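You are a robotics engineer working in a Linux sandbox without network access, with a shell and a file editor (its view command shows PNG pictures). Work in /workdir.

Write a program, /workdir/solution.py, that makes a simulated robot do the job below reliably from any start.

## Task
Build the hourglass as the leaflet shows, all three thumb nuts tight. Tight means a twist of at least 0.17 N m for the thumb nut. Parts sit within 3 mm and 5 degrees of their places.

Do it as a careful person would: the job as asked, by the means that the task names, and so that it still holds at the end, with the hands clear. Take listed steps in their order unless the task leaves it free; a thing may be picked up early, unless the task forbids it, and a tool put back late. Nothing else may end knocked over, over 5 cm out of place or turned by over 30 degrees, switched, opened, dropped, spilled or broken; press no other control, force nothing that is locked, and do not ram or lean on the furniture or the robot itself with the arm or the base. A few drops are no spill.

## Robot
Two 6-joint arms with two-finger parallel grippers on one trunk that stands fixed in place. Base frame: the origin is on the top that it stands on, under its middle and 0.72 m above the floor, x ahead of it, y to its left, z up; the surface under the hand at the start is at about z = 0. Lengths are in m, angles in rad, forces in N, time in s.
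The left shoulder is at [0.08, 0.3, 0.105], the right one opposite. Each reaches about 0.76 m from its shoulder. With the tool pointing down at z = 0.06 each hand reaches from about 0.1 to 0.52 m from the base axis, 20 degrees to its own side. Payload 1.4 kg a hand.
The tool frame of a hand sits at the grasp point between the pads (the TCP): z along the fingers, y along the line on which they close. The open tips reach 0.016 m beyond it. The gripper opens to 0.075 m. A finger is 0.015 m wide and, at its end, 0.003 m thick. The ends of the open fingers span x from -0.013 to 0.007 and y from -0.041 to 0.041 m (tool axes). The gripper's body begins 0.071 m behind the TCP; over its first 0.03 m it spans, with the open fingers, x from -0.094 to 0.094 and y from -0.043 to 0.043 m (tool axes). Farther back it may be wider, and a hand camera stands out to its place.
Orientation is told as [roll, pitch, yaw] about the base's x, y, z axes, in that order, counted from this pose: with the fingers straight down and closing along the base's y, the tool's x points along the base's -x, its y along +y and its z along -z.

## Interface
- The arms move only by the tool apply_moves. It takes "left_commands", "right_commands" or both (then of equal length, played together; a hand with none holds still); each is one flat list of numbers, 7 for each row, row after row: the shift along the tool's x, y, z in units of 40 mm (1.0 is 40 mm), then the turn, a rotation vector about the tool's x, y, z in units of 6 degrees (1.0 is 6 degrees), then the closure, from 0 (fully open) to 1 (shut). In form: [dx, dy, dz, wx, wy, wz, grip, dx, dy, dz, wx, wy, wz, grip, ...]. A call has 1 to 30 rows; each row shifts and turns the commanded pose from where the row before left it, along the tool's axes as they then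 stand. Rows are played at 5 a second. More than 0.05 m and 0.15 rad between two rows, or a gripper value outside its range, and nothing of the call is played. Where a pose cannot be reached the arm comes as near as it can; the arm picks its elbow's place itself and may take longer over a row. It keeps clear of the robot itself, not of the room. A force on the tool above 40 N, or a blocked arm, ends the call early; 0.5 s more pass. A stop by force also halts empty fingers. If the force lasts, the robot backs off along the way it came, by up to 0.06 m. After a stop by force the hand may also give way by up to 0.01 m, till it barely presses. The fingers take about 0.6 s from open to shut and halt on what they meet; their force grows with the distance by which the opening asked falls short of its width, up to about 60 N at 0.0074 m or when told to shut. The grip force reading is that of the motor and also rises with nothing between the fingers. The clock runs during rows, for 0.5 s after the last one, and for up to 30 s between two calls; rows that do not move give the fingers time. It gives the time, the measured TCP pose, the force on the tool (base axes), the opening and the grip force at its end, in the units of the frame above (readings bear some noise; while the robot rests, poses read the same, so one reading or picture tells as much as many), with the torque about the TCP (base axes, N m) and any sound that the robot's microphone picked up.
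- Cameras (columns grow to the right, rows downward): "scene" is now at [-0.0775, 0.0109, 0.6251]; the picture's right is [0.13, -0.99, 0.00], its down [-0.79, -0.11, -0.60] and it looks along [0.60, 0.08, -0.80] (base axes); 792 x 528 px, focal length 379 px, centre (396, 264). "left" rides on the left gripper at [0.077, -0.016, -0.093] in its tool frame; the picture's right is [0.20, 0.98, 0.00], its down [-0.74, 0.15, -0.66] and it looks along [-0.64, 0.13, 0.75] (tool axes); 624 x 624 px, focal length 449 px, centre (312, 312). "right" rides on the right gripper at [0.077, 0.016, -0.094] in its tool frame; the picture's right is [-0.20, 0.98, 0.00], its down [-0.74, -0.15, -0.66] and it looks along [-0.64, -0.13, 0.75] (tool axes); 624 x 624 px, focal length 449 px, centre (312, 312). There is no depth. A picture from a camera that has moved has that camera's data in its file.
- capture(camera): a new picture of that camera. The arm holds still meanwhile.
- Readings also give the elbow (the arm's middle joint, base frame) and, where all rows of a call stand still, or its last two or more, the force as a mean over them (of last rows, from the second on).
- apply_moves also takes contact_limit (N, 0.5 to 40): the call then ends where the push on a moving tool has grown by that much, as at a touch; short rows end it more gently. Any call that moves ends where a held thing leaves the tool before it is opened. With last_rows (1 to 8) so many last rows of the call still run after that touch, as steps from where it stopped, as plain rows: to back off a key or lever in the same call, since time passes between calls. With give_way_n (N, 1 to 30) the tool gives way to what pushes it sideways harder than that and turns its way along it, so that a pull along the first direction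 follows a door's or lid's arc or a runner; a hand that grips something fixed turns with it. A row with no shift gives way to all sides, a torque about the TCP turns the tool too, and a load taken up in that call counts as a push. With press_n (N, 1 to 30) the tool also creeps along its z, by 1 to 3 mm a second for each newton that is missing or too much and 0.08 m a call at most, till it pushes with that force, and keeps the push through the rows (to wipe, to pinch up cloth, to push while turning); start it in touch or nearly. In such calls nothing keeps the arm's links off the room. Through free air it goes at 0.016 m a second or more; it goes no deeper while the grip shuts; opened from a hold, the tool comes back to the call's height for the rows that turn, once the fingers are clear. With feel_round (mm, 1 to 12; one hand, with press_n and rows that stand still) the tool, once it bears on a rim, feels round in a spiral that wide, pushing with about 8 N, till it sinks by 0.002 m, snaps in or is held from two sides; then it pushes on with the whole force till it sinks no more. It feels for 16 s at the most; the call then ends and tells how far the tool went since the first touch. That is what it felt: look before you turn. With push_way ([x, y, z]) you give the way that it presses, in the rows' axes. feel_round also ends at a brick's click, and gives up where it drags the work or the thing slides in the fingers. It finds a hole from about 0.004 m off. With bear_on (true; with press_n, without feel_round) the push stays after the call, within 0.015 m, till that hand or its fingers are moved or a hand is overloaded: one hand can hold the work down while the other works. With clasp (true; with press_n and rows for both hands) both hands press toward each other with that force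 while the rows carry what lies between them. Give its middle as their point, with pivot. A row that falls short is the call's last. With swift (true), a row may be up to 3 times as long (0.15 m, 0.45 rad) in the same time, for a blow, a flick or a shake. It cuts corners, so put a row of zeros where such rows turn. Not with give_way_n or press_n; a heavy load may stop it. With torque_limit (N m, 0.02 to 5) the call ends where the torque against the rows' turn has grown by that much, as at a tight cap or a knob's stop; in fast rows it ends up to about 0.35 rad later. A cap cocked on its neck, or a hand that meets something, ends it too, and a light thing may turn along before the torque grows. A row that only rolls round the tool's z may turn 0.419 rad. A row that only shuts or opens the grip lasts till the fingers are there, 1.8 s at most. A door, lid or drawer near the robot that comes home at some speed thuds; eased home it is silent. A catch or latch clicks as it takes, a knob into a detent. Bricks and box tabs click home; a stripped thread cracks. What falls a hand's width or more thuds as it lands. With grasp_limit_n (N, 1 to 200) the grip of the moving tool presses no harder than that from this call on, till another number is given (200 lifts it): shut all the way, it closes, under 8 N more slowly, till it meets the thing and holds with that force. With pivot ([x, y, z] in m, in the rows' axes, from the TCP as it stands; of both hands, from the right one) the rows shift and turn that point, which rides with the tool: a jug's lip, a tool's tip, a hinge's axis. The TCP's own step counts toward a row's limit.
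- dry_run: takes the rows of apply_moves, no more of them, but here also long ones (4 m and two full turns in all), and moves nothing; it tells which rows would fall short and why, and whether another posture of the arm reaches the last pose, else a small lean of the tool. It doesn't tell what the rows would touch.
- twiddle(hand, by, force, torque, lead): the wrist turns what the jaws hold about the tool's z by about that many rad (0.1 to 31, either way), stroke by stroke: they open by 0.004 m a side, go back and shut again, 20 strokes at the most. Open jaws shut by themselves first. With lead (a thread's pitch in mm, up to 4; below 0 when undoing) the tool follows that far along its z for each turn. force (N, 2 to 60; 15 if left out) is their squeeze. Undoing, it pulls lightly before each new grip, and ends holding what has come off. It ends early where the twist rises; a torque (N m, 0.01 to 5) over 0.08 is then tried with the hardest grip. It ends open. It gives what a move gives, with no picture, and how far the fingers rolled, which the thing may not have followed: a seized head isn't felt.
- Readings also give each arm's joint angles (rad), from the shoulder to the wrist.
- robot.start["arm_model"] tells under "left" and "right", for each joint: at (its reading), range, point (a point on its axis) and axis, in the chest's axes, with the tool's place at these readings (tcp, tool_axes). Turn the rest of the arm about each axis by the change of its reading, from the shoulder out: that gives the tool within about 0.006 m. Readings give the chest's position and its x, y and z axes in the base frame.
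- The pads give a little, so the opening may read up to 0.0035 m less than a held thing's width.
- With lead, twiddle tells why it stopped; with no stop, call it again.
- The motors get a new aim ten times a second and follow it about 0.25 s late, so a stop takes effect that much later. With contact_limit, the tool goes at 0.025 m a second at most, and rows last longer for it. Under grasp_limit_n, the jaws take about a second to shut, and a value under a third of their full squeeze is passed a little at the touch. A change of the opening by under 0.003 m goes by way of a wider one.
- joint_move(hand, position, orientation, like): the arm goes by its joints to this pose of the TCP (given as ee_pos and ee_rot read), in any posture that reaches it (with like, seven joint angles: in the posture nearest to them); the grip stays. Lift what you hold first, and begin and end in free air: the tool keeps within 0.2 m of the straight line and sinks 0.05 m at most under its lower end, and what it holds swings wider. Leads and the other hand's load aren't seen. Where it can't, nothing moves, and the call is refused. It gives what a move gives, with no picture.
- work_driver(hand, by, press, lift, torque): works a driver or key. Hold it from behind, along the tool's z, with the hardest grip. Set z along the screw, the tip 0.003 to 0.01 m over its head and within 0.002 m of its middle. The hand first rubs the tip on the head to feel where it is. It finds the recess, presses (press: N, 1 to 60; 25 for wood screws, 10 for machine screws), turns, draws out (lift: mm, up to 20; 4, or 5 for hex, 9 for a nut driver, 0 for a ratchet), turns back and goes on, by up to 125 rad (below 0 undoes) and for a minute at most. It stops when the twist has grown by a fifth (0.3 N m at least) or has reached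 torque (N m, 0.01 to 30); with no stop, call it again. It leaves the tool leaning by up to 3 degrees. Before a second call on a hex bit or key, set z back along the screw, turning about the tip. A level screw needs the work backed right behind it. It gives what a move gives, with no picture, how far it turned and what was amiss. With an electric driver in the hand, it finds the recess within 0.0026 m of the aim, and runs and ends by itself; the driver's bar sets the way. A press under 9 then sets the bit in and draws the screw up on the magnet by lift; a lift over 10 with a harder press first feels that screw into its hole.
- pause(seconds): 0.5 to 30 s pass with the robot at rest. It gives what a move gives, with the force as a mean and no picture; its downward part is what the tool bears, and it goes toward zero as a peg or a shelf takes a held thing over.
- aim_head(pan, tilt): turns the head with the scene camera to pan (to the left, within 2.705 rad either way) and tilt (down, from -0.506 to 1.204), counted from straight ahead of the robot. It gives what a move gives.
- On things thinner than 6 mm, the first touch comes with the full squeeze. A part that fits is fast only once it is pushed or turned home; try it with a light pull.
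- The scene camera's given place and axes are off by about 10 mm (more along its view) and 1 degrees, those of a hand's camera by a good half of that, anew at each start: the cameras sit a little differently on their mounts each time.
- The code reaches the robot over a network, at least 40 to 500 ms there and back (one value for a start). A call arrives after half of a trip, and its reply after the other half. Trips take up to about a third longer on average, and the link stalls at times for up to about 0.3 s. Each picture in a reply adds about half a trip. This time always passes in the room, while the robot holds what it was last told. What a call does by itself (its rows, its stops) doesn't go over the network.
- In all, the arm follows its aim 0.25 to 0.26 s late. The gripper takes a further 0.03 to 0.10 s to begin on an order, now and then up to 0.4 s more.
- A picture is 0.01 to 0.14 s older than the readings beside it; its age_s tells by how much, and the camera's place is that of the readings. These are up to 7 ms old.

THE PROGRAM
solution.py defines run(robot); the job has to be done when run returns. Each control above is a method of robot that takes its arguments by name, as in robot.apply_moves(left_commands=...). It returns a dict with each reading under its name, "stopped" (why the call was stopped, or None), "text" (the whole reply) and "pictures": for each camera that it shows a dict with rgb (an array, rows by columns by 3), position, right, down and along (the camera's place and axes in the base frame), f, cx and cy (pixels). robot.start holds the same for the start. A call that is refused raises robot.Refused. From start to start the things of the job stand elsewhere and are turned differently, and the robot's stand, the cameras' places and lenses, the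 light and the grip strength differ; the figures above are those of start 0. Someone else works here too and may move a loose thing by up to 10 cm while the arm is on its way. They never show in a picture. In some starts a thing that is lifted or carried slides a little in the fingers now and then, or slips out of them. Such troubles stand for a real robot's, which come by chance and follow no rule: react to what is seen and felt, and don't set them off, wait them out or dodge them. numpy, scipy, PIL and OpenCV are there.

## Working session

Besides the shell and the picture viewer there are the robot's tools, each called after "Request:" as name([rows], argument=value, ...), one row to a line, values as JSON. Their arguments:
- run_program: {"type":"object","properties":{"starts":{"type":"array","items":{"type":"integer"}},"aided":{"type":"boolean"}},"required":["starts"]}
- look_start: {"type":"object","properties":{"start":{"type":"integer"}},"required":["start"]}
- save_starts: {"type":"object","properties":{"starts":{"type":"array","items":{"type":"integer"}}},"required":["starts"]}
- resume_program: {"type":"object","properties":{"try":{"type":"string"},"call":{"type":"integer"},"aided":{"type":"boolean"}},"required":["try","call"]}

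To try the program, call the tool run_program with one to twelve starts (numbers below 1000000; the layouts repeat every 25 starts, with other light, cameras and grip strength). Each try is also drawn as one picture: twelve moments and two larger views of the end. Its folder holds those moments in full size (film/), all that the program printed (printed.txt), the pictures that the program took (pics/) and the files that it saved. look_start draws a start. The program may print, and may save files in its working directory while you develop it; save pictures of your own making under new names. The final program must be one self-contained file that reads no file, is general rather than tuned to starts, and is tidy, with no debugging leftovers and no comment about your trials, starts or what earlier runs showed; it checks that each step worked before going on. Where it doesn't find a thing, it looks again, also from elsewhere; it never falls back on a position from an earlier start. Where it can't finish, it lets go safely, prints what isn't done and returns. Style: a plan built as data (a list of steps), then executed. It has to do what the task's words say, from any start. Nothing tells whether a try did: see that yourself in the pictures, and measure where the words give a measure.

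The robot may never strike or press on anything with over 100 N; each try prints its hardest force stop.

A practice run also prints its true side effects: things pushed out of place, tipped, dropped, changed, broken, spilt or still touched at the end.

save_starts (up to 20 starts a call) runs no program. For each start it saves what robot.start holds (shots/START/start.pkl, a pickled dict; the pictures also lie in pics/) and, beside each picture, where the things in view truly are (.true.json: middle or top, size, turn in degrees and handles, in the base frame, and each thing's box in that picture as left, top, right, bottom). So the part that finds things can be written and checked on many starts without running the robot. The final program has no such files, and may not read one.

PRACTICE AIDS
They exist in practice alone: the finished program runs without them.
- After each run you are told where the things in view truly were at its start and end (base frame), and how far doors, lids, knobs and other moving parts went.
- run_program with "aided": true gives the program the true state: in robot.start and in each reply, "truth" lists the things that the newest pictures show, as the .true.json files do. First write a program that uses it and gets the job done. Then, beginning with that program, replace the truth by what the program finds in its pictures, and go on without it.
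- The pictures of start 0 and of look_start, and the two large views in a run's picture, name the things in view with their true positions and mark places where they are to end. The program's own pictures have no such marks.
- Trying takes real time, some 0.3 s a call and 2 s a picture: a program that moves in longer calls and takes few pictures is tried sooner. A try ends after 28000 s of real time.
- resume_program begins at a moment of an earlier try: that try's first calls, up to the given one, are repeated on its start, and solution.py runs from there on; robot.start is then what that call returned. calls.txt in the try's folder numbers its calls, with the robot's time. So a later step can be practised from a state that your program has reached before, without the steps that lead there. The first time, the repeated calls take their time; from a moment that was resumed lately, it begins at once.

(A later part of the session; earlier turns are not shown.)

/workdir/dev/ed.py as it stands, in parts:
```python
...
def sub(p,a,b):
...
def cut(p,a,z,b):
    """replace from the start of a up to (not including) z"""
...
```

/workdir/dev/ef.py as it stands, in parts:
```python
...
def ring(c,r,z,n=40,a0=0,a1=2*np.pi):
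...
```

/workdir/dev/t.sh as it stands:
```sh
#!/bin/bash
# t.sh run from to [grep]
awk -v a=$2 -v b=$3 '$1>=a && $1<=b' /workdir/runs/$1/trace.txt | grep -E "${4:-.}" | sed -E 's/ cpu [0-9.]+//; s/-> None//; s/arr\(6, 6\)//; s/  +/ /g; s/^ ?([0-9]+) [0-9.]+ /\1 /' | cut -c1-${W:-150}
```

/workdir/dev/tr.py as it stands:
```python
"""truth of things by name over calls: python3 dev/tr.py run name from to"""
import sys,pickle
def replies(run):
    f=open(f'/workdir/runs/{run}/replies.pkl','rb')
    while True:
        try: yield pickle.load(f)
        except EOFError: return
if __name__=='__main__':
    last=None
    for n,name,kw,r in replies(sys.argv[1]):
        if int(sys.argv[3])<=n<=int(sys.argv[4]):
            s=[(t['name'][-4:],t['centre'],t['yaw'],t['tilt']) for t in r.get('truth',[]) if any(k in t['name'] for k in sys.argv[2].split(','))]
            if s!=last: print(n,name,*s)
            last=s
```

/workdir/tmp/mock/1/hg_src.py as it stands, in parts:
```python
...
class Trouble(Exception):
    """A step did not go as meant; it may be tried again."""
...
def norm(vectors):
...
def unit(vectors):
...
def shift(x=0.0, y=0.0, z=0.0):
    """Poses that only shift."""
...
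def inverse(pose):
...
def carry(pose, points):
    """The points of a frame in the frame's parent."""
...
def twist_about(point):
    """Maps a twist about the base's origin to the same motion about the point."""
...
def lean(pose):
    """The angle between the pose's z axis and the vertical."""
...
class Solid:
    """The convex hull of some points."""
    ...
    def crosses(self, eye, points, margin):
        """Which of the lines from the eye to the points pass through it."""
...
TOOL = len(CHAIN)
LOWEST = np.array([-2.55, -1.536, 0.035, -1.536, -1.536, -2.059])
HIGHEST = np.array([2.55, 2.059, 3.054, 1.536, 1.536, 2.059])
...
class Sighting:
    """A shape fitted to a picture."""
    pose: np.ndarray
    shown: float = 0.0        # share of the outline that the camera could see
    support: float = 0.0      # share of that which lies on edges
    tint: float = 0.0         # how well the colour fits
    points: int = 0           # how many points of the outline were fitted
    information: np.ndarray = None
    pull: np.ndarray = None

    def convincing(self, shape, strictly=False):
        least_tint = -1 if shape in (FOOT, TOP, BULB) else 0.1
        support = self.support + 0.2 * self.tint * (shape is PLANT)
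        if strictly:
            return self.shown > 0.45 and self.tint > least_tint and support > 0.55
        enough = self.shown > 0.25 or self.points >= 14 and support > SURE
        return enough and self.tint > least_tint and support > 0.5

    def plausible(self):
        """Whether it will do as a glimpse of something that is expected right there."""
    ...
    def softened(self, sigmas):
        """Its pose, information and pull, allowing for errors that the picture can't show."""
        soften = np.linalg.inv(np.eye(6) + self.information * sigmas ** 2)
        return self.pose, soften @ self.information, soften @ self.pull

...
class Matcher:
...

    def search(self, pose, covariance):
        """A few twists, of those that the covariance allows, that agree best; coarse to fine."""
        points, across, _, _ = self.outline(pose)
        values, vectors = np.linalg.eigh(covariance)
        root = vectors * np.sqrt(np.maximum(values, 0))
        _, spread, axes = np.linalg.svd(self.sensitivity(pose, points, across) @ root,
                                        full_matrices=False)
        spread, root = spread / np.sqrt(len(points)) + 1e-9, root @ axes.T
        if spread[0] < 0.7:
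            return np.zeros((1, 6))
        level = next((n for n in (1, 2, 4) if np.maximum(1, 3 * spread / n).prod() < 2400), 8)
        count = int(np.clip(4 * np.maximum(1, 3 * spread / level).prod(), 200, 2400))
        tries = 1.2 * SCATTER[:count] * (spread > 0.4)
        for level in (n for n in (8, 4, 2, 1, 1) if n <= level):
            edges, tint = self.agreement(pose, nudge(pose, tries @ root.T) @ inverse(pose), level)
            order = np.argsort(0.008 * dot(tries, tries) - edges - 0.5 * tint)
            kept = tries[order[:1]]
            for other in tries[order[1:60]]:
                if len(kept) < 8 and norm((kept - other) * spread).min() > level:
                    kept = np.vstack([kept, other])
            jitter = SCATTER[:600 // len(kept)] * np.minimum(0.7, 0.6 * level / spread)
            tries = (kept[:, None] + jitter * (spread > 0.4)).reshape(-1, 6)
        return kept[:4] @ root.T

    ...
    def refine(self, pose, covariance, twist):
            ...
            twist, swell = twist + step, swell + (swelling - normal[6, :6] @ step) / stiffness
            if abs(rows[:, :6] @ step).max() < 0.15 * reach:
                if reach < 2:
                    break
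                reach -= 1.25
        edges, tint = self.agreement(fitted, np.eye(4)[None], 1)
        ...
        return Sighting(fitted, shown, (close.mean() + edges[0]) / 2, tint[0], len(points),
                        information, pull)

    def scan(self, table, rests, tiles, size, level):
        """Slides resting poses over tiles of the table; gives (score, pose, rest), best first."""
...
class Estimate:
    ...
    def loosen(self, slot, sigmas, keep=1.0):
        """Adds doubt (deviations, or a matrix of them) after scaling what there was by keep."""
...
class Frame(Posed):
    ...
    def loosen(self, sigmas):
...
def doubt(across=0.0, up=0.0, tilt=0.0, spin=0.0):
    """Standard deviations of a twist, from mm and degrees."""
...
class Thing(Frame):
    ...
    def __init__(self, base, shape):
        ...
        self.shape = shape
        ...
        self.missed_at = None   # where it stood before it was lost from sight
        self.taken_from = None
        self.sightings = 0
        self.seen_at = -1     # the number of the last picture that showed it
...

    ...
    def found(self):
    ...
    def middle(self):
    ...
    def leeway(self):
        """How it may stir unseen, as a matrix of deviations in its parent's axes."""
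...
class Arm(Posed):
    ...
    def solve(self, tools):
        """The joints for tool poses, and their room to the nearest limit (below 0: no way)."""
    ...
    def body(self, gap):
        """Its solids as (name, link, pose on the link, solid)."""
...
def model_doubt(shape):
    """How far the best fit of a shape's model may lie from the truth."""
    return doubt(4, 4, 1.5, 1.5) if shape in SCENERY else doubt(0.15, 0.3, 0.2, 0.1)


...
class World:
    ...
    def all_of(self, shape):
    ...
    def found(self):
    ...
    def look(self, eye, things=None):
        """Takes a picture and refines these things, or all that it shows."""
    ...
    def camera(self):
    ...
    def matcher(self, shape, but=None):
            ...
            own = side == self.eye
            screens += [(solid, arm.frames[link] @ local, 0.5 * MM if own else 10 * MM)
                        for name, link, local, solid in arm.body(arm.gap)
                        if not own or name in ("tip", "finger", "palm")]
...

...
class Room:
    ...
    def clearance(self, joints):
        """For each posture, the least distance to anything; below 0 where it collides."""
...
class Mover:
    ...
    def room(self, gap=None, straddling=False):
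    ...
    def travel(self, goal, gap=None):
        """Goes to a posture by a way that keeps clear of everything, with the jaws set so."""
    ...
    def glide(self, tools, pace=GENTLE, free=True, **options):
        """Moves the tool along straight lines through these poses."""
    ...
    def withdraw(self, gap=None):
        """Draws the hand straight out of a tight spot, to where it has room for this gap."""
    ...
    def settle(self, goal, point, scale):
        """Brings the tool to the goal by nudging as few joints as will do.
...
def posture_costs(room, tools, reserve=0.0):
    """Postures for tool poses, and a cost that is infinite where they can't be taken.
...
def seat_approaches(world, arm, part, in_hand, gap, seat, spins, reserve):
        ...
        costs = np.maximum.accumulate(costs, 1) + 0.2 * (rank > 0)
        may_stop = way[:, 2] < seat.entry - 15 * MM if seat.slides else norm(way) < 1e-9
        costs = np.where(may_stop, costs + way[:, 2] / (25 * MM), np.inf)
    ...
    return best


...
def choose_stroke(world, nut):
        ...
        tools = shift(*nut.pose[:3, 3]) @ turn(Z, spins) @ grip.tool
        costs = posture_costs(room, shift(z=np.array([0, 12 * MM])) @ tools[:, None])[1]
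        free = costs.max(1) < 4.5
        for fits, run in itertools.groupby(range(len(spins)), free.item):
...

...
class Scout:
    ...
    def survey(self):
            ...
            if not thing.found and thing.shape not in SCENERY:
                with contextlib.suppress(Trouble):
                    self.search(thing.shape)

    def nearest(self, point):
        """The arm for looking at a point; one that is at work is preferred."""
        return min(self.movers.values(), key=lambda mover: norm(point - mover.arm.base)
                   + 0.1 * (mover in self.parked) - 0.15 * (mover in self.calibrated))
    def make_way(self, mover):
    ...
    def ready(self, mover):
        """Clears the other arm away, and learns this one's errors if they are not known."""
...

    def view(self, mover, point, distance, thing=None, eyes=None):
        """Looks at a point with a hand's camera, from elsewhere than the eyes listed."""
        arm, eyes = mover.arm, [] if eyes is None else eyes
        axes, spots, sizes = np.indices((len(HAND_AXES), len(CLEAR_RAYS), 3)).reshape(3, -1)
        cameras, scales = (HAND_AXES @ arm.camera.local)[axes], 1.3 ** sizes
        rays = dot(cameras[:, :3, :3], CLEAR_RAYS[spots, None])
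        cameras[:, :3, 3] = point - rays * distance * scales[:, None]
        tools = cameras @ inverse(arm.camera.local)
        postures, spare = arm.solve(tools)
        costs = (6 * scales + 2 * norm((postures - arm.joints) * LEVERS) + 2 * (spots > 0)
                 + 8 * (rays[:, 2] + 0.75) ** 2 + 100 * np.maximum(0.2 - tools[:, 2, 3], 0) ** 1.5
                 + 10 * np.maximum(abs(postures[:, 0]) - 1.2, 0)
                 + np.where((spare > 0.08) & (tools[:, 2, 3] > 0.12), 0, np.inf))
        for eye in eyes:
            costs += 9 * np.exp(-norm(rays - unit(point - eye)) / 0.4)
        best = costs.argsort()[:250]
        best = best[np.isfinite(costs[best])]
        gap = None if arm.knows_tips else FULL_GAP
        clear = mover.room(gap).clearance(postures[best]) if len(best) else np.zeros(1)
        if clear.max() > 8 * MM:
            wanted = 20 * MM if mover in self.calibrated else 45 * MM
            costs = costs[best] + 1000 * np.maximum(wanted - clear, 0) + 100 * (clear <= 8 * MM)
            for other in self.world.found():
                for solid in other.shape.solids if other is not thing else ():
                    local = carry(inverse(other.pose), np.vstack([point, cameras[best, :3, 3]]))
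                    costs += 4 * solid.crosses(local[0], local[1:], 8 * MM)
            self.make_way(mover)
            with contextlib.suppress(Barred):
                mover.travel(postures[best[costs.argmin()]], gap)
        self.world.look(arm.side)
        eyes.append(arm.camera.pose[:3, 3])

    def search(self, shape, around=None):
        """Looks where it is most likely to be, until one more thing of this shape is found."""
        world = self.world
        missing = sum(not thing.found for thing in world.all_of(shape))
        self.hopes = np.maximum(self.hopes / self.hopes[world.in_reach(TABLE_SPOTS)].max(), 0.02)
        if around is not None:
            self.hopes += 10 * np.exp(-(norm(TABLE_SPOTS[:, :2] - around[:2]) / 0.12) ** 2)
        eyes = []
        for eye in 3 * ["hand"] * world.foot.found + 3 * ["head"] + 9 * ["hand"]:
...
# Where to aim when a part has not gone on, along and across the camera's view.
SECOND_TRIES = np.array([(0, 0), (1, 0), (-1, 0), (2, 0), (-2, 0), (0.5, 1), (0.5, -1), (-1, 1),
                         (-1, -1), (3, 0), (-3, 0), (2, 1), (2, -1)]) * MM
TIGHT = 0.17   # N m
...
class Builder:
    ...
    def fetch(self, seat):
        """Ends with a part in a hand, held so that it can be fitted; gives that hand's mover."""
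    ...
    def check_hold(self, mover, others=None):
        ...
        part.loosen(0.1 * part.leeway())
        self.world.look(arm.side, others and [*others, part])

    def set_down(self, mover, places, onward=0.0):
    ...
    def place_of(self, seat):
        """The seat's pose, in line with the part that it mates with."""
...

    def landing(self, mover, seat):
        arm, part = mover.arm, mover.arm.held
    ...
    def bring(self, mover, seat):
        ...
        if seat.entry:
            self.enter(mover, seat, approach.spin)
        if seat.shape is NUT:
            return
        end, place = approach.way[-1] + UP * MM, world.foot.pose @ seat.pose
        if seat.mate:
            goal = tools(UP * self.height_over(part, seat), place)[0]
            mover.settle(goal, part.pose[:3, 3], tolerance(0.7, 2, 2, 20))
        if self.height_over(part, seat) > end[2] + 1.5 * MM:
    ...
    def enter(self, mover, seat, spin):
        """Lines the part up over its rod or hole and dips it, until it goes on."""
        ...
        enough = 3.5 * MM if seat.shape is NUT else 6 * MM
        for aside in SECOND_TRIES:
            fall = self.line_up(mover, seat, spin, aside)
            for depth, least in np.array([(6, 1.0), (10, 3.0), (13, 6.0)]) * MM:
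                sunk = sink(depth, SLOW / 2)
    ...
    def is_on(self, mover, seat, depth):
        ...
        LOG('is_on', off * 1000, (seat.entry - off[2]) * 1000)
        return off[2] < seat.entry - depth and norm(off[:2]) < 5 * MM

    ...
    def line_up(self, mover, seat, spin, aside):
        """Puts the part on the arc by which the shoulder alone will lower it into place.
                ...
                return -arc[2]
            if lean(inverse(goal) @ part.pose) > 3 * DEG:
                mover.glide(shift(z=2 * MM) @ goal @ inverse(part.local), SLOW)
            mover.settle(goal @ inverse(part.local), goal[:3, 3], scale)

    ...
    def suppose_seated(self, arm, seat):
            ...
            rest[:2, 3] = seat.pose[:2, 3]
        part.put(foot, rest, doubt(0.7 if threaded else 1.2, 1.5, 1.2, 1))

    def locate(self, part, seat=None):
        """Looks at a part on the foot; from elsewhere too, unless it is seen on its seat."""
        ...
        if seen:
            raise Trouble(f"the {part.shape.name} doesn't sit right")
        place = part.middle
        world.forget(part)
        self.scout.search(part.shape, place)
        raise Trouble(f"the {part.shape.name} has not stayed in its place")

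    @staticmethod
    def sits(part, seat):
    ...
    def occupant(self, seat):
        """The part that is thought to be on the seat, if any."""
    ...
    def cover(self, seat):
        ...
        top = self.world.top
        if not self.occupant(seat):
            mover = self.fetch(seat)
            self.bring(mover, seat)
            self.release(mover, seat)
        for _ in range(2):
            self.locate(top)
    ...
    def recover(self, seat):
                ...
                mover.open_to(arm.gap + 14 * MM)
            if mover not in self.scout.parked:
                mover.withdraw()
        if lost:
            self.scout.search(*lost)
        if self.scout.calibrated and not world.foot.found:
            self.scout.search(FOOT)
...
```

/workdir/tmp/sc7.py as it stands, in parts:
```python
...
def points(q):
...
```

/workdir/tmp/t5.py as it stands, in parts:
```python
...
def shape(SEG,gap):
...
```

```bash
cd /workdir; sed -n 30,71p src/30_kinematics.py; cat src/10_geometry.py | sed -n 60,142p; diff -rq src tmp/src_021
```

```text
def solve_joints(base, tools):
    """The joints for tool poses, and how far the arm is from its full stretch."""
    wrist = (tools @ shift(-CRANK, 0, -HAND))[..., :3, 3] - base
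    azimuth = heading(wrist)
    along = (turn(Z, -azimuth) @ tools)[..., :3, 2]
    pitch = np.arctan2(along[..., 0], along[..., 2]) % (2 * np.pi)
    yaw = -np.arcsin(np.clip(along[..., 1], -1, 1))
    out = norm(wrist[..., :2]) - SHOULDER[0] - WRIST * np.sin(pitch)
    up = wrist[..., 2] - SHOULDER[2] - WRIST * np.cos(pitch)
    cosine = (out ** 2 + up ** 2 - UPPER_ARM ** 2 - FOREARM ** 2) / (2 * UPPER_ARM * FOREARM)
    fold = np.arccos(np.clip(cosine, -1, 1))
    shoulder = np.arctan2(out, up) - np.arctan2(FOREARM * np.sin(fold),
                                                UPPER_ARM + FOREARM * np.cos(fold))
    rest = turn(X, -yaw) @ turn(Y, -pitch) @ turn(Z, -azimuth) @ tools
    joints = np.stack([azimuth, shoulder, fold + BEND, pitch - shoulder - fold - BEND, yaw,
                       heading(rest[..., :3, 0])], -1)
    return joints, 5 * (0.995 - cosine)


def hand_axes(azimuth, tilt):
    """Fingers leaning toward the azimuth; the camera is below for a positive tilt."""
    return turn(Z, azimuth) @ turn(Y, -np.asarray(tilt)) @ POINT_DOWN


def finger(sections, side):
    """A stretch of a finger from (z, least x, thickness) sections in mm."""
    return Solid([[x * MM, side * y * MM, z * MM] for z, least, thickness in sections
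                  for x in (least, 7) for y in (0, thickness)])


FINGERTIPS = {side: finger([(16, -7, 3), (-12, -28, 7)], side) for side in (1, -1)}
FINGER_ROOTS = {side: finger([(-12, -28, 7), (-56, -90, 25), (-70, -94, 25)], side)
                for side in (1, -1)}
PALM = Solid.box((-0.094, 0.008), (-0.043, 0.043), (-0.1, -0.07))
MOTOR = Solid.prism([(0.03, -0.2), (0.03, -0.1)], (-CRANK, 0))
LINKS = [(1, Solid.box((-0.035, 0.035), (-0.045, 0.045), (-0.03, UPPER_ARM + 0.03))),
         (2, Solid.box((-0.075, 0.03), (-0.035, 0.035), (-0.02, FOREARM + 0.02))),
         (3, Solid.box((-0.095, 0.03), (-0.033, 0.033), (-0.03, WRIST + 0.033)))]
CAMERA_STALK = Solid([[x + dx, y, z + dz] for x, z in ((-0.015, -0.125), (0.085, -0.112))
                      for y in (-0.014, 0.014) for dx, dz in ((0, -0.007), (0, 0.007))])
def rotation_vector(matrix):
    axis = np.array([matrix[2, 1] - matrix[1, 2], matrix[0, 2] - matrix[2, 0],
                     matrix[1, 0] - matrix[0, 1]]) / 2
    return unit(axis) * np.arctan2(norm(axis), (np.trace(matrix) - 1) / 2)


def nudge(pose, twists):
    """The pose shifted, and turned about its own origin, along its parent's axes."""
    twists = np.asarray(twists, float)
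    moved = np.tile(pose, twists.shape[:-1] + (1, 1))
    moved[..., :3, :3] = rotation(twists[..., 3:]) @ pose[:3, :3]
    moved[..., :3, 3] += twists[..., :3]
    return moved


def twist_to(goal, pose):
    """The twist that nudges the pose onto the goal."""
    return np.r_[goal[:3, 3] - pose[:3, 3], rotation_vector(goal[:3, :3] @ pose[:3, :3].T)]


def twist_about(point):
    """Maps a twist about the base's origin to the same motion about the point."""
    matrix = np.eye(6)
    matrix[:3, 3:] = -skew(point)
    return matrix


def twist_axes(pose):
    """Maps a twist in the pose's axes to its parent's axes."""
    return np.kron(np.eye(2), pose[:3, :3])


def lean(pose):
    """The angle between the pose's z axis and the vertical."""
    return np.arccos(np.clip(pose[..., 2, 2], -1, 1))


def heading(vector):
    return np.arctan2(vector[..., 1], vector[..., 0])


def circle(count):
    angles = np.arange(count) * 2 * np.pi / count
    return np.c_[np.cos(angles), np.sin(angles), np.zeros(count)]


COMPASS = unit(np.array([way for way in itertools.product((-1, 0, 1), repeat=3) if any(way)]))


class Solid:
    """The convex hull of some points."""

    def __init__(self, corners):
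        self.corners = np.array(corners, float)
        planes = np.unique(ConvexHull(self.corners).equations.round(7), axis=0)
        self.normals, self.offsets = planes[:, :3], planes[:, 3]
        self.sides = np.vstack([self.normals, COMPASS])
        self.extents = (self.corners @ self.sides.T).max(0)
        self.centre = (self.corners.max(0) + self.corners.min(0)) / 2
        self.radius = norm(self.corners - self.centre).max()

    @classmethod
    def box(cls, xs, ys, zs):
        return cls(list(itertools.product(xs, ys, zs)))

    @classmethod
    def prism(cls, rings, at=(0, 0), sides=8):
        """Encloses a round body given by (radius, height) rings."""
        rim = circle(sides) / np.cos(np.pi / sides)
        return cls(np.vstack([rim * radius + [*at, z] for radius, z in rings]))

    def distance(self, points):
        """A lower bound of the distance to the points; negative inside."""
        return (points @ self.sides.T - self.extents).max(-1)

    def crosses(self, eye, points, margin):
        """Which of the lines from the eye to the points pass through it."""
        height = self.normals @ eye + self.offsets - margin
        slope = (points - eye) @ self.normals.T
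        where = -height / np.where(abs(slope) < 1e-9, 1e-9, slope)
        enter = np.where(slope <= -1e-9, where, 0).max(1)
        leave = np.where(slope > -1e-9, where, 1).min(1)
        return np.maximum(enter, 0) < np.minimum(leave, 1)
```

```bash
cd /workdir; W=140 dev/t.sh 022_start95 385 424 "dip|is_on|glide|open_to|PRINT|look left.*colu" | tail -22; echo; W=140 dev/t.sh 022_start95 470 507 "dip|is_on|glide|PRINT|STOP|look left.*colu|line " | tail -22
```

```text
386 look left ring(-6,5,0) colu(-7,7,9 t2/3)
394 look left ring(-6,5,0) colu(-7,6,9 t3/2)
402 look left ring(-6,5,0) colu(-6,5,3 t4/2)
403 dip [0. 0.] 0.006 0.006949 [-0.001 0.015 -0.003 0.006 -0.035 0.001]
404 look left bulb(-6,5,0) ring(-6,5,0) colu(-7,5,2 t5/1)
404 is_on [ 0.994 -3.741 133.955] 7.045
406 glide arr(1, 4, 4) 0.011 calls 2
407 open_to 0.028 calls 1
410 look left foot(-4,6,-0) top(1,6,-0) leaf(3,10,0) bulb(-4,6,0) !colu(-91,62,94 t0/90) coll(-6,7,-0) nut(-3,5,0) coll(-4,4,-0)
414 look left foot(-5,6,-0) boar(-7,13,-0) bulb(-4,6,0) !colu(-91,63,94 t0/90) colu(-9,11,1) coll(-6,7,-0) colu(-10,12,1) ring(-5,5,0)
417 look left foot(-5,7,-0) top(1,6,-0) bulb(-4,7,0) !colu(-91,63,94 t0/90) coll(-4,7,-0) coll(-6,7,-0) nut(-3,5,0) coll(-4,5,-0) ring(-5,5,
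420 look left foot(-5,6,-0) top(1,6,-0) bulb(-4,6,0) !colu(-91,63,94 t0/90) coll(-4,7,-0) nut(3,3,0) coll(-7,7,-0) nut(-3,5,0) coll(-4,5,-0)
423 look left foot(-5,6,-0) boar(-7,13,-0) !plan bulb(-4,6,0) coll(-4,7,-1) colu(-9,11,1) coll(-7,7,-0) nut(-3,5,0) colu(-10,12,1) coll(-4,5
423 PRINT the walnut column has not stayed in its place; trying again

474 line 0.9414 [-0. -0.9 0.1 0.1 -0.2 -0. ]
475 dip [-0.001 0. ] 0.006 -0.0004686 [-0.001 0.029 0.007 -0.011 0. 0.005]
478 look left foot(-5,6,-0) bulb(-5,6,0) ring(-5,5,-0) colu(-9,8,1)
478 line 6.59 [ 3.2 -5.7 -1.2 0.2 -0.1 -0.1]
481 look left foot(-5,6,-0) ring(-5,5,-0) colu(-9,9,2 t2/2)
481 line 1.332 [ 0.9 0.7 -0.3 0.5 -0.2 -0. ]
487 look left foot(-5,6,-0) bulb(-5,6,0) ring(-5,5,-0) colu(-9,9,1 t2/2)
487 line 1.03 [-0.8 -0.5 -0.1 0.4 -0.1 -0. ]
488 dip [0.002 0. ] 0.006 -0.001065 [-0. 0.035 -0.002 0.001 -0.009 0.006]
490 look left foot(-5,6,-0) bulb(-5,6,0) ring(-5,5,-0) colu(-10,10,1 t2/2)
490 line 15.16 [-12.1 9.1 -0.6 0.6 -0. -0. ]
493 look left foot(-5,6,-0) bulb(-5,6,0) ring(-5,5,-0) colu(-10,9,1 t3/4)
493 line 1.075 [-0.7 -0.1 -0.1 0.5 -0.6 -0.2]
494 dip [-0.002 0. ] 0.006 0.005704 [ 0.002 0.017 -0.004 -0.008 0.002 -0. ]
495 dip [-0.002 0. ] 0.01 0.00881 [ 0.001 0.019 -0.005 -0.012 0.001 -0. ]
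496 look left foot(-5,6,-0) bulb(-5,6,0) ring(-5,5,-0) colu(-10,9,2 t6/7)
496 is_on [ -2.083 0.937 132.766] 8.234
498 glide arr(1, 4, 4) 0.011 calls 2
499 STOPPED apply_moves stopped in row 1 (left hand): the force on the tool passed its limit at 40 N (the readings are from after the stop);
500 PRINT the left arm was stopped: stopped in row 1 (left hand): the force on the tool passed its limit at 40 N (the readings are from afte
505 look left leaf(2,10,0) !colu(-41,15,155) !ring(-23,10,142)
507 PRINT the foot is not where it had been seen; trying again
```

```bash
cd /workdir; W=140 dev/t.sh 022_start86 575 625 "dip|is_on|glide|open_to|PRINT|look left.*colu" | tail -16; echo; W=140 dev/t.sh 022_start90 360 400 "dip|is_on|glide|open_to|PRINT|look left.*colu" | tail -16; echo; W=200 dev/t.sh 022_start87 2140 2170 | tail -32
```

```text
586 look left foot(2,1,-0) bulb(1,1,0) ring(1,1,0) colu(1,1,3 t1/6)
593 look left foot(2,1,-0) bulb(1,1,0) ring(1,1,0) colu(1,1,2 t1/6)
594 dip [0.002 0.001] 0.006 0.007503 [-0.001 0.009 0. 0.003 -0.001 -0.001]
595 look left foot(2,1,-0) bulb(1,1,0) ring(1,1,0) colu(1,1,2 t3/4)
595 is_on [ 5.38 -1.396 133.95 ] 7.05
597 look left foot(2,1,-0) bulb(1,1,0) ring(1,1,0) colu(1,1,2 t1/6)
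605 look left foot(2,1,-0) bulb(1,1,0) ring(1,1,0) colu(1,1,2 t4/6)
607 glide P[430.1 179.1 235.7] 0.007 calls 2
615 look left foot(2,1,-0) bulb(1,1,0) ring(1,1,0) colu(0,1,2 t1/7)
617 look left foot(2,1,-0) bulb(1,1,0) ring(1,1,0) colu(1,1,2 t1/7)
618 dip [ 0.002 -0.001] 0.006 0.007106 [-0.001 0.009 0.001 0. 0.001 -0.004]
619 look left foot(2,1,-0) ring(1,1,0) colu(1,1,2 t2/5)
619 is_on [ 3.652 -2.283 133.765] 7.235
621 glide arr(1, 4, 4) 0.011 calls 2
622 open_to 0.028 calls 1
625 look left foot(2,1,-0) top(1,0,-0) leaf(4,1,0) bulb(0,2,0) !colu(-121,-56,35) coll(2,0,-0) colu(1,2,0) coll(1,2,-0) colu(2,1,0)

363 look left !boar(-1,-16,0) colu(-10,12,0) colu(-7,12,-0 t2/0) colu(-10,14,-0)
366 look left foot(-2,11,-0) leaf(2,12,0) colu(-2,8,-0 t1/3) ring(-2,11,0)
368 glide arr(2, 4, 4) 0.011 calls 2
369 look left foot(-2,11,-0) bulb(-2,11,0) ring(-2,11,0) colu(-1,10,0 t1/4)
375 look left foot(-2,11,-0) bulb(-2,11,0) ring(-2,11,0) colu(-2,9,1 t2/4)
379 look left foot(-2,11,-0) bulb(-2,11,0) ring(-2,11,1) colu(-2,8,0 t2/4)
380 dip [0. 0.] 0.006 0.005946 [-0.001 0.016 0.004 -0.009 0.003 -0.003]
381 dip [0. 0.] 0.01 0.007245 [-0.001 0.02 0.004 -0.009 0.003 -0.003]
382 look left foot(-2,11,-0) ring(-2,11,1) colu(-1,9,-0 t1/3)
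382 is_on [ 0.311 0.766 134.249] 6.751
384 glide arr(1, 4, 4) 0.011 calls 2
385 open_to 0.028 calls 1
388 look left foot(-3,11,-0) top(1,7,-0) leaf(2,12,0) bulb(-2,11,0) coll(-3,11,-0) !colu(-6,22,-130 t0/11) ring(-4,11,1)
394 look left foot(-2,10,-0) bulb(-2,10,0) coll(-3,10,-0) !colu(-5,21,-130 t0/11) coll(-3,9,-1) ring(-4,10,1)
397 look left foot(-2,11,-0) plan bulb(-2,10,0) colu(-9,14,-0) ring(-3,11,0)
400 look left foot(-2,11,-0) leaf(2,12,0) bulb(-2,11,0) coll(-3,11,-0) !colu(-5,22,-130 t0/11) coll(-3,10,-1) ring(-4,11,0)

2140 look left top(-2,6,1) leaf(1,7,0) boar(-3,7,-0) plan bulb(-2,6,1 t0/180) colu(-3,6,-1) nut(-2,7,0) colu(-2,6,1) nut(-2,7,-2) colu(-2,6,0) coll(-1,6,-0) nut(-2,7,1)
2140 choose_stroke World nut -> [left,Grip,arr(21,)] calls 0
2142 travel [-0.323 0.42 1.079 0.86 -0.076 -0.076] 0.04 calls 2
2144 glide arr(11, 4, 4) 0.042 calls 2
2145 look left top(-1,5,1) nut(-2,7,1)
2147 glide P[543.7 143.2 193.1] 0.007 calls 2
2156 TEXT left hand out of reach, approached as far as the arm can: row 1 (row 1: joint 4 at its end (1 is at the shoulder); short by 0.003 m and 0.017 rad)
2157 restart calls 1
2157 settle P[543.7 143.2 193.1] [0.549 0.147 0.183] -> EXC calls 10
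2157 PRINT the left arm was stopped: out of reach; trying again
2157 recover nut
2157 withdraw calls 0
2157 === step 17 tighten the thumb nut on rod 3
2157 tighten nut
2157 locate nut nut
2158 look left top(-1,5,1) nut(-1,6,0) nut(-1,5,1)
2158 choose_stroke World nut -> [left,Grip,arr(21,)] calls 0
2158 withdraw 0.0403 calls 0
2160 travel [-0.324 0.427 1.067 0.865 -0.076 -0.076] 0.04 calls 2
2162 glide arr(11, 4, 4) 0.042 calls 2
2163 look left top(-1,5,1) nut(-1,6,1)
2166 TEXT left hand would fall short: row 13, 18 (row 13: joint 3, 4 at its end (1 is at the shoulder); short by 0.003 m and 0.0 rad; another posture of the arm reaches the last pose)
2166 glide P[544.5 142.6 193.3] 0.007 -> EXC calls 3
2166 PRINT the left arm can't go the way that was planned; trying again
2166 recover nut
2168 withdraw calls 2
2168 === step 17 tighten the thumb nut on rod 3
2168 tighten nut
2168 locate nut nut
2169 look left top(-1,5,1) plan nut(-1,6,1)
2169 choose_stroke World nut -> [left,Grip,arr(20,)] calls 0
```

```bash
cd /workdir; python3 - <<'E'
import sys; sys.path.insert(0,'dev')
from tr import replies
import numpy as np
for k,name,kw,r in replies('022_start87'):
    if 2142<=k<=2157 and 'left_joint angles' in r: print(k,name,np.round(r['left_joint angles'],3))
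for k,name,kw,r in replies('022_start90'):
    if 725<=k<=730: print(k,name,np.round(r.get('left_joint angles',0),3), [l[:200] for l in r['text'].split('\n') if 'reach' in l])
E
W=170 dev/t.sh 022_start79 940 966 | tail -12;  W=170 dev/t.sh 022_start90 1150 1197 | grep -v "^.*line" | tail -32
```

```text
2142 apply_moves [0.342 0.426 0.    1.054 0.86  1.646 0.126]
2144 apply_moves [0.471 0.764 0.    0.562 1.33  2.218 0.915]
2147 apply_moves [0.468 0.756 0.    0.609 1.304 2.227 0.913]
2149 apply_moves [0.469 0.78  0.    0.534 1.358 2.222 0.913]
2150 apply_moves [0.471 0.791 0.    0.494 1.356 2.222 0.913]
2151 apply_moves [0.473 0.817 0.    0.452 1.388 2.231 0.93 ]
2152 apply_moves [0.473 0.841 0.    0.403 1.419 2.232 0.93 ]
2153 apply_moves [0.473 0.897 0.    0.295 1.485 2.236 0.941]
2155 apply_moves [0.473 0.923 0.    0.257 1.517 2.243 0.946]
2156 apply_moves [0.473 0.925 0.    0.248 1.518 2.243 0.946]
2157 joint_move [0.473 0.927 0.    0.241 1.52  2.243 0.946]
725 apply_moves [ 0.059  0.461  0.     0.977  1.138  0.88  -0.73 ] []
726 capture 0 []
727 dry_run 0 ['every row is in reach']
728 apply_moves [ 0.063  0.312  0.     1.435  0.74   0.852 -0.757] []
729 apply_moves [ 0.061  0.312  0.     1.433  0.742  0.85  -0.754] ["left hand out of reach, approached as far as the arm can: row 1 (row 1: the arm can't take that pose from this posture; short by 0.0 m and 0.052 rad)"]
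730 joint_move [ 0.059  0.312  0.     1.433  0.742  0.85  -0.754] []
953 look left foot(-17,10,-1) colu(-20,9,1 t2/5)
953 line 1.889 [-1.7 0.2 0.6 -0.3 0.5 0.1]
960 settle P[396.2 473.1 251.9] [0.394 0.47 0.188] -> False calls 7
961 look left foot(-17,10,-1) colu(-19,9,-0 t2/5)
961 line 1.743 [ 1.2 1.1 -0.1 -0.3 0.5 0.1]
962 dip [0.001 0. ] 0.006 0.0002875 [ 0.003 0.041 -0.012 0.009 0. 0.002]
964 line_up left column 5.585 [-0.001 0. ]
965 look left foot(-17,10,-1) colu(-18,10,-2 t3/4)
965 line 9.379 [-7.8 -4.8 -1.7 -0.4 0.7 0.1]
965 glide P[395. 472.2 253.8] 0.007 -> EXC calls 0
965 PRINT the hand can't go straight on from here; trying again
965 recover column
1164 is_on [ 2.921 -0.823 15.142] 7.858
1164 note_threaded top top
1166 glide arr(1, 4, 4) 0.011 calls 2
1166 release left top
1167 open_to 0.065 calls 1
1169 withdraw calls 2
1169 locate top
1170 look left top(-2,11,-2 t4/5) leaf(2,10,0)
1170 press_down top
1171 open_to 0 calls 1
1172 restart calls 1
1174 travel [-0.244 0.404 1.049 1.305 0.006 -1.729] 0 calls 4
1178 glide [P[491.9 146.4 191.2],P[493.9 146.4 177.2],P[492.9 148.1 177.2],P[490.9 148.1 177.2],P[489.9 146.4 177.2],P[490.9 144.6 177.2]] 0.007 calls 4
1178 locate top
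1179 look left foot(-3,10,-0) top(-3,11,-1 t5/6) leaf(2,10,0) plan coll(-2,9,-1)
1179 press_down top
1180 travel [-0.224 0.414 1.028 1.315 0.014 -1.711] 0 calls 1
1184 glide [P[495.3 153.6 192.6],P[497.3 153.6 178.6],P[496.3 155.3 178.6],P[494.3 155.3 178.6],P[493.3 153.6 178.6],P[494.3 151.8 178.6]] 0.007 calls 4
1184 locate top top
1185 look left foot(-3,10,-0) top(-3,10,-1 t6/6) plan coll(-2,9,-1)
1185 view left [0.468 0.166 0.17 ] 0.2 top [[0.467 0.077 0.314]]
1187 travel [-0.115 0.302 1.046 1.338 0.336 -0.106] None calls 2
1188 look left foot(-3,10,-0) top(-3,10,-0 t6/6) leaf(2,10,0) colu(-4,9,-0)
1188 view left [0.468 0.166 0.171] 0.2 top [[0.467 0.077 0.314],[0.319 0.217 0.296]]
1190 travel [-0.168 0.155 1.251 1.356 0.42 1.844] None calls 2
1191 look left foot(-3,10,-0) top(-3,10,-0 t6/6) leaf(2,10,0) bulb(0,10,-4 t2/0) colu(-3,9,-0) nut(2,4,0)
1191 view left [0.468 0.166 0.171] 0.2 top [[0.467 0.077 0.314],[0.319 0.217 0.296],[0.451 0.326 0.292]]
1195 travel [-0.62 0.125 1.378 1.246 -0.699 -1.697] None calls 4
1196 look left foot(-3,10,-0) top(-3,10,-0 t6/6) bulb(-2,11,-1) colu(-3,9,-0) coll(-3,11,-1) coll(-4,9,-1)
1196 PRINT the marble top doesn't sit right; trying again
1196 recover top
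1197 open_to 0.014 calls 1
```

```bash
cd /workdir; for f in runs/01[57]_start*/trace.txt runs/022_start*/trace.txt; do if grep -q "=== step 11" $f; then echo $(echo $f | cut -d/ -f2) presses $(grep -c "press_down" $f) $(grep -A1 -E "  locate top|^ *[0-9]+ +[0-9.]+ +locate top" $f | grep -o "top([^)]*)" | head -4 | tr '\n' ' ') next $(grep -c "=== step 12" $f); fi; done
```

```text
015_start39 presses 0 top(-6,7,-1) next 1
015_start42 presses 0 top(12,-10,0 t4/4) next 0
017_start50 presses 0 top(1,3,-0) top(1,3,-0) next 1
017_start51 presses 0 top(3,3,-0) top(0,5,0) top(-0,5,0) next 1
017_start59 presses 6 top(-1,7,-1 t6/6) top(-4,6,0 t6/6) top(-3,6,0 t6/6) top(-4,7,0 t6/6) next 1
017_start63 presses 1 top(3,4,-2 t5/6) top(-1,6,0) top(-1,6,-0) next 2
017_start66 presses 0 top(4,6,-0) top(-1,5,-1) top(-1,5,-0) next 1
017_start68 presses 0 top(-5,12,-0) top(-8,14,-1) top(-9,14,-1) next 1
017_start71 presses 0 top(4,7,-0) top(1,6,-0) top(1,6,-0) next 1
022_start77 presses 0 top(6,-16,-1) top(6,-17,-0) next 2
022_start80 presses 0 top(1,-2,-1) top(1,-2,-1) next 1
022_start81 presses 0 top(7,-7,-1) top(7,-7,-1) next 1
022_start87 presses 0 top(-1,6,-0) top(-1,6,-0) next 1
022_start90 presses 2 top(-2,11,-2 t4/5) top(-3,11,-1 t5/6) top(-3,10,-1 t6/6) next 0
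022_start94 presses 0 top(-0,6,-1) top(-0,6,-1) next 1
```

```bash
cd /workdir; cat > dev/ringoff.py <<'E'
import sys,glob,re; sys.path.insert(0,'/workdir/dev')
import numpy as np
from tr import replies
for f in sorted(sum([glob.glob('/workdir/runs/%s_start*/trace.txt'%a) for a in sys.argv[1:]],[])):
    run=f.split('/')[-2]; L=open(f).readlines()
    steps={}
    for l in L:
        m=re.match(r'\s*(\d+).*=== step (\d+)',l)
        if m: steps.setdefault(int(m[2]),int(m[1]))
    if 11 not in steps: continue
    rel=[int(l.split()[0]) for l in L if 'release left top' in l or 'release right top' in l][:1]
    if not rel: continue
    rows=[]
    for k,name,kw,r in replies(run):
        T=r.get('truth') or []
        foot=[t for t in T if t['name']=='marble foot']; up=[t for t in T if t['name']=='cork ring' and t['centre'][2]>.15]; b=[t for t in T if t['name']=='glass bulb']; top=[t for t in T if t['name']=='marble top']
        if foot and up and b: rows.append((k,*(np.array(up[0]['centre'])-foot[0]['centre'])[:2]*1000,*(np.array(b[0]['centre'])-foot[0]['centre'])[:2]*1000,b[0]['tilt'],*((np.array(top[0]['centre'])-foot[0]['centre'])[:2]*1000 if top else (0,0)),top[0]['tilt'] if top else 0))
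        if k>rel[0]+8: break
    R=np.array(rows); g=lambda a,b:R[(R[:,0]>=a)&(R[:,0]<=b)]
    m=lambda X,c:np.round(X[:,c].mean(0),1) if len(X) else None
    print(run,'hung' if any('press_down' in l for l in L) else '    ','ring after4',m(g(steps[5],steps[6]),[1,2]),'before top',m(g(steps[11]-5,rel[0]-6),[1,2]),'bulb',m(g(steps[11]-5,rel[0]-6),[3,4]),'top at rel',m(g(rel[0]-1,rel[0]),[6,7,8]),'after',m(g(rel[0]+2,rel[0]+8),[1,2,6,7,8]))
E
python3 dev/ringoff.py 015 017 022
```

```text
015_start39      ring after4 [0. 0.] before top [0. 0.] bulb [1. 0.] top at rel [-1.  0.  1.] after [0. 0. 0. 0. 0.]
015_start42      ring after4 [1. 1.] before top [1. 1.] bulb [2. 1.] top at rel None after [1. 2. 0. 0. 4.]
017_start50      ring after4 [1. 0.] before top [ 0. -1.] bulb [ 1. -1.] top at rel [1.  0.5 1. ] after [ 0.  0. -1.  0.  0.]
017_start51      ring after4 [-1.  1.] before top [-1.  1.] bulb [0. 0.] top at rel [0.5 0.  1. ] after [0. 0. 1. 1. 0.]
017_start59 hung ring after4 [0. 1.] before top [-2.  1.] bulb [-2.  0.] top at rel [-0.5 -1.   1.5] after [-3.  1. -1. -1.  6.]
017_start63 hung ring after4 [1. 0.] before top [1. 0.] bulb [2. 0.] top at rel [ 1.  -1.   1.5] after [2. 0. 0. 0. 6.]
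017_start66      ring after4 [1. 1.] before top [1. 1.] bulb [2. 1.] top at rel [0.5 0.5 1.5] after [ 1.  1. -1.  0.  0.]
017_start68      ring after4 [1. 0.] before top [0. 0.] bulb [0. 0.] top at rel [-0.5  0.   1.5] after [0. 0. 0. 0. 0.]
017_start71      ring after4 [-1.  -0.9] before top [-1. -1.] bulb [-2. -1.] top at rel None after [-1. -1.  0.  0.  0.]
022_start77      ring after4 [ 0. -1.] before top [ 0. -3.] bulb [ 0. -2.] top at rel [ 0.  -1.   1.5] after [ 0. -2.  0. -1.  0.]
022_start80      ring after4 [0. 1.] before top [0. 0.] bulb [1. 1.] top at rel [0.  0.  1.5] after [0. 0. 0. 0. 0.]
022_start81      ring after4 [-1. -1.] before top [-2. -1.] bulb [-3. -1.] top at rel [0. 0. 2.] after [-2. -1.  0.  0.  0.]
022_start87      ring after4 [-1.  0.] before top [0. 0.] bulb [-1.  1.] top at rel [-0.5 -1.   1. ] after [-1.  0. -1. -1.  0.]
022_start90 hung ring after4 [ 1. -1.] before top [ 2. -1.] bulb [ 1. -1.] top at rel [-0.5  0.   1.5] after [ 2. -1. -1. -1.  5.]
022_start94      ring after4 [-1.  0.] before top [-1.  0.] bulb [ 0. -0.] top at rel [0. 0. 1.] after [-1.  0.  0.  0.  0.]
```

```bash
cd /workdir; cat dev/ed.py; cat > tmp/e1.py <<'E'
import sys; sys.path.insert(0,'/workdir/dev')
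from ed import *
sub('30','PALM = Solid.box((-0.094, 0.008)','PALM = Solid.box((-0.094, 0.028)')
sub('30','LOWEST = np.array([-2.55, -1.536, 0.035,','LOWEST = np.array([-2.55, -1.536, BEND + 0.1,')
sub('30','return joints, 5 * (0.995 - cosine)','return joints, 2 * (0.992 - cosine)')
sub('40','''    pull: np.ndarray = None

''','''    pull: np.ndarray = None
    middle: np.ndarray = None   # of the points that were fitted

''')
sub('40','''        soften = np.linalg.inv(np.eye(6) + self.information * sigmas ** 2)
''','''        root = twist_about(self.pose[:3, 3] - self.middle) * sigmas
        soften = np.linalg.inv(np.eye(6) + self.information @ root @ root.T)
''')
sub('40','''                        information, pull)

    def scan''','''                        information, pull, points.mean(0))

    def scan''')
sub('70','''    return doubt(4, 4, 1.5, 1.5) if shape in SCENERY else doubt(0.15, 0.3, 0.2, 0.1)''',
'''    return doubt(4, 4, 1.5, 1.5) if shape in SCENERY else doubt(0.15, 0.3, 0.15, 0.1)''')
sub('70','''            screens += [(solid, arm.frames[link] @ local, 0.5 * MM if own else 10 * MM)
''','''            margin = 0.5 * MM if own else 2.5 * MM if arm.held else 10 * MM
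            screens += [(solid, arm.frames[link] @ local, margin)
''')
cut('90','    def view(self, mover','    def search(self','''    def view(self, mover, point, distance, thing=None, eyes=None):
        """Looks at a point with a hand's camera, from elsewhere than the eyes listed."""
        eyes = [] if eyes is None else eyes

        def dislike(rays):
            return 8 * (rays[:, 2] + 0.75) ** 2 + sum(
                9 * np.exp(-norm(rays - unit(point - eye)) / 0.4) for eye in eyes)

        gap = None if mover.arm.knows_tips else FULL_GAP
        posture = self.vantage(mover, point, distance, dislike, [thing], gap)
        if posture is not None:
            self.make_way(mover)
            with contextlib.suppress(Barred):
                mover.travel(posture, gap)
        self.world.look(mover.arm.side)
        eyes.append(mover.arm.camera.pose[:3, 3])

    def watch(self, mover, point):
        """Brings the other hand's camera to see from the side what this hand does at a point."""
        view = unit((point - mover.arm.camera.pose[:3, 3]) * [1, 1, 0])

        def dislike(rays):
            return 30 * (rays @ view) ** 2 + 20 * (rays[:, 2] + 0.35) ** 2

        for other in self.calibrated - {mover}:
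            posture = self.vantage(other, point, 0.22, dislike, [self.world.foot, mover.arm.held])
            if posture is not None:
                self.parked.discard(other)
                with contextlib.suppress(Trouble):
                    other.travel(posture)

    def eyes(self):
        """The cameras of the hands that are not parked, that of the hand at work first."""
        movers = [mover for mover in self.movers.values() if mover not in self.parked]
        return [mover.arm.side for mover in sorted(movers, key=lambda mover: mover is not self.at_work)]

    def vantage(self, mover, point, distance, dislike, things, gap=None):
        """A posture from which the hand's camera sees the things at a point, if there is one."""
        arm = mover.arm
        axes, spots, sizes = np.indices((len(HAND_AXES), len(CLEAR_RAYS), 4)).reshape(3, -1)
        cameras, scales = (HAND_AXES @ arm.camera.local)[axes], 1.3 ** sizes
        rays = dot(cameras[:, :3, :3], CLEAR_RAYS[spots, None])
        cameras[:, :3, 3] = point - rays * distance * scales[:, None]
        tools = cameras @ inverse(arm.camera.local)
        postures, spare = arm.solve(tools)
        costs = (6 * scales + 2 * norm((postures - arm.joints) * LEVERS) + 2 * (spots > 0)
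                 + dislike(rays) + 100 * np.maximum(0.2 - tools[:, 2, 3], 0) ** 1.5
                 + 10 * np.maximum(abs(postures[:, 0]) - 1.2, 0)
                 + np.where((spare > 0.08) & (tools[:, 2, 3] > 0.12), 0, np.inf))
        best = costs.argsort()[:300]
        best = best[np.isfinite(costs[best])]
        clear = mover.room(gap).clearance(postures[best]) if len(best) else np.zeros(1)
        if clear.max() <= 8 * MM:
            return None
        wanted = 20 * MM if mover in self.calibrated else 45 * MM
        costs = costs[best] + 1000 * np.maximum(wanted - clear, 0) + 100 * (clear <= 8 * MM)
        screens = [(solid, other.pose) for other in self.world.found() if other not in things
                   for solid in other.shape.solids]
        screens += [(solid, other.frames[link] @ local) for other in self.world.arms.values()
                    if other.held for _, link, local, solid in other.body(other.gap)]
        for solid, pose in screens:
            local = carry(inverse(pose), np.vstack([point, cameras[best, :3, 3]]))
            costs += 4 * solid.crosses(local[0], local[1:], 8 * MM)
        return postures[best[costs.argmin()]]

''')
sub('90','''                with contextlib.suppress(Trouble):
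                    self.search(thing.shape)
''','''                with contextlib.suppress(Trouble):
                    self.search(thing.shape)
        for mover in self.movers.values():
            with contextlib.suppress(Trouble):
                self.ready(mover)
''')
sub('92','''SECOND_TRIES = np.array([(0, 0), (1, 0), (-1, 0), (2, 0), (-2, 0), (0.5, 1), (0.5, -1), (-1, 1),
                         (-1, -1), (3, 0), (-3, 0), (2, 1), (2, -1)]) * MM''',
'''SECOND_TRIES = np.array([(0, 0), (0, 0), (0, 0), (0.8, 0), (-0.8, 0), (0, 0.8), (0, -0.8),
                         (1.8, 0), (-1.8, 0), (3, 0), (-3, 0)]) * MM''')
sub('92','''        self.world.look(arm.side, others and [*others, part])
''','''        for eye in self.scout.eyes():
            self.world.look(eye, others and [*others, part])
''')
sub('92','''            self.enter(mover, seat, approach.spin)
        if seat.shape is NUT:
            return
        end, place = approach.way[-1] + UP * MM, world.foot.pose @ seat.pose
        if seat.mate:
''','''            self.enter(mover, seat, approach.spin)
            self.scout.make_way(mover)
        if seat.shape is NUT:
            return
        end, place = approach.way[-1] + UP * MM, self.resting_place(seat)
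        if not seat.slides and seat.entry:
''')
sub('92','''    def landing(self, mover, seat):''','''    def resting_place(self, seat):
        """The seat's pose; the top uses its play on the rods to take the upper ring in."""
        pose = seat.pose.copy()
        if seat.shape is TOP:
            off = self.upper_ring().local[:2, 3]
            pose[:2, 3] = unit(off) * min(norm(off), 1.2 * MM)
        return self.world.foot.pose @ pose

    def upper_ring(self):
        return max(self.world.all_of(CORK), key=lambda ring: ring.middle[2])

    def landing(self, mover, seat):''')
sub('92','''        for aside in SECOND_TRIES:
            fall = self.line_up(mover, seat, spin, aside)
''','''        for tries, aside in enumerate(SECOND_TRIES):
            if tries == (0 if seat.shape in (COLUMN, TOP) else 1):
                self.scout.watch(mover, self.place_of(seat)[:3, 3] + UP * seat.entry)
                part.loosen(part.leeway())
            fall = self.line_up(mover, seat, spin, aside)
''')
sub('92','''        return off[2] < seat.entry - depth and norm(off[:2]) < 5 * MM''','''        return off[2] < seat.entry - depth and norm(off[:2]) < 4 * MM''')
sub('92','''            if lean(inverse(goal) @ part.pose) > 3 * DEG:
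                mover.glide(shift(z=2 * MM) @ goal @ inverse(part.local), SLOW)
            mover.settle(goal @ inverse(part.local), goal[:3, 3], scale)''','''            tool = goal @ inverse(part.local)
            if lean(inverse(goal) @ part.pose) > 3 * DEG and arm.solve(shift(z=2 * MM) @ tool)[1] > 0:
                mover.glide(shift(z=2 * MM) @ tool, SLOW)
            mover.settle(tool, goal[:3, 3], scale)''')
sub('92','''        part.put(foot, rest, doubt(0.7 if threaded else 1.2, 1.5, 1.2, 1))
''','''        part.put(foot, rest, doubt(0.7 if threaded else 1.2, 1.5, 1.2, 1))
        part.let_go_at = was if seat.slides else None
''')
sub('92','''            raise Trouble(f"the {part.shape.name} doesn't sit right")
        place = part.middle
''','''            raise Trouble(f"the {part.shape.name} doesn't sit right")
        if part.let_go_at is not None and not part.fitted:
            part.put(world.foot, part.let_go_at, doubt(1.5, 6, 7))
            part.let_go_at = None
            return self.locate(part, seat)
        place = part.middle
''')
sub('50','''        self.taken_from = None
''','''        self.taken_from = self.let_go_at = None
''')
sub('92','''        if not self.occupant(seat):
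            mover = self.fetch(seat)
''','''        if not self.occupant(seat):
            for part in self.upper_ring(), self.world.bulb:
                part.loosen(2 * part.leeway())
            mover = self.fetch(seat)
''')
sub('92','''            if mover not in self.scout.parked:
                mover.withdraw()
        if lost:''','''            if mover not in self.scout.parked:
                mover.withdraw()
        if self.scout.at_work:
            self.scout.make_way(self.scout.at_work)
        if lost:''')
sub('85','''        may_stop = way[:, 2] < seat.entry - 15 * MM if seat.slides else norm(way) < 1e-9''',
'''        threaded = seat.entry - min(22 * MM, 0.6 * part.shape.height)
        may_stop = way[:, 2] < threaded if seat.slides else norm(way) < 1e-9''')
sub('85','''        costs = posture_costs(room, shift(z=np.array([0, 12 * MM])) @ tools[:, None])[1]
''','''        costs = posture_costs(room, shift(z=np.array([0, 12 * MM])) @ tools[:, None], 0.02)[1]
''')
E
python3 tmp/e1.py; grep -n "Sighting(" src/*.py | head; sed -n 1,200p dev/mock.py | grep -n "def \|hg\.\(World\|Scout\)" | head -50
```

```text
import glob
def sub(p,a,b):
    p=glob.glob('/workdir/src/'+p+'*')[0]; s=open(p).read(); assert s.count(a)==1,(p,s.count(a),a); open(p,'w').write(s.replace(a,b))
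def cut(p,a,z,b):
    """replace from the start of a up to (not including) z"""
    p=glob.glob('/workdir/src/'+p+'*')[0]; s=open(p).read(); assert s.count(a)==1,(p,s.count(a),a); i=s.index(a); j=s.index(z,i+1) if z else len(s); open(p,'w').write(s[:i]+b+s[j:])
src/40_vision.py:219:        best = Sighting(pose)
src/40_vision.py:233:                return Sighting(pose)
src/40_vision.py:255:        return Sighting(fitted, shown, (close.mean() + edges[0]) / 2, tint[0], len(points),
10:    def __init__(s,shape,pose): s.shape,s.pose=shape,pose; s.on=None
14:    def __init__(s):
25:    def tool(s,m): return m.a.tool_at(m.motors+m.bias)
26:    def reply(s,eye=None):
40:    def capture(s,camera): s.t+=.4; return s.reply(camera)
41:    def aim_head(s,pan,tilt): s.pan,s.tilt=pan,tilt; s.t+=1; return s.reply()
42:    def joint_move(s,**kw):
44:    def dry_run(s,**kw):
51:    def pause(s,seconds): s.t+=seconds; return s.reply()
52:    def drop(s,t):
63:    def apply_moves(s,**kw):
109:def spy_log(*a): hg.LOG(*a)
111:def pic(s,shot): s.size=np.array(shot['size']); s.focal=shot['f']; s.centre=np.array([shot['cx'],shot['cy']])-.5
112:hg.Picture.__init__=pic; hg.World.learn_table_tone=lambda s:None
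113:def aligned(t,pose):
116:def fit(s,pose,cov):
128:def cand(s,shape,rests,table,tiles,size):
135:hg.World.candidates=cand
```

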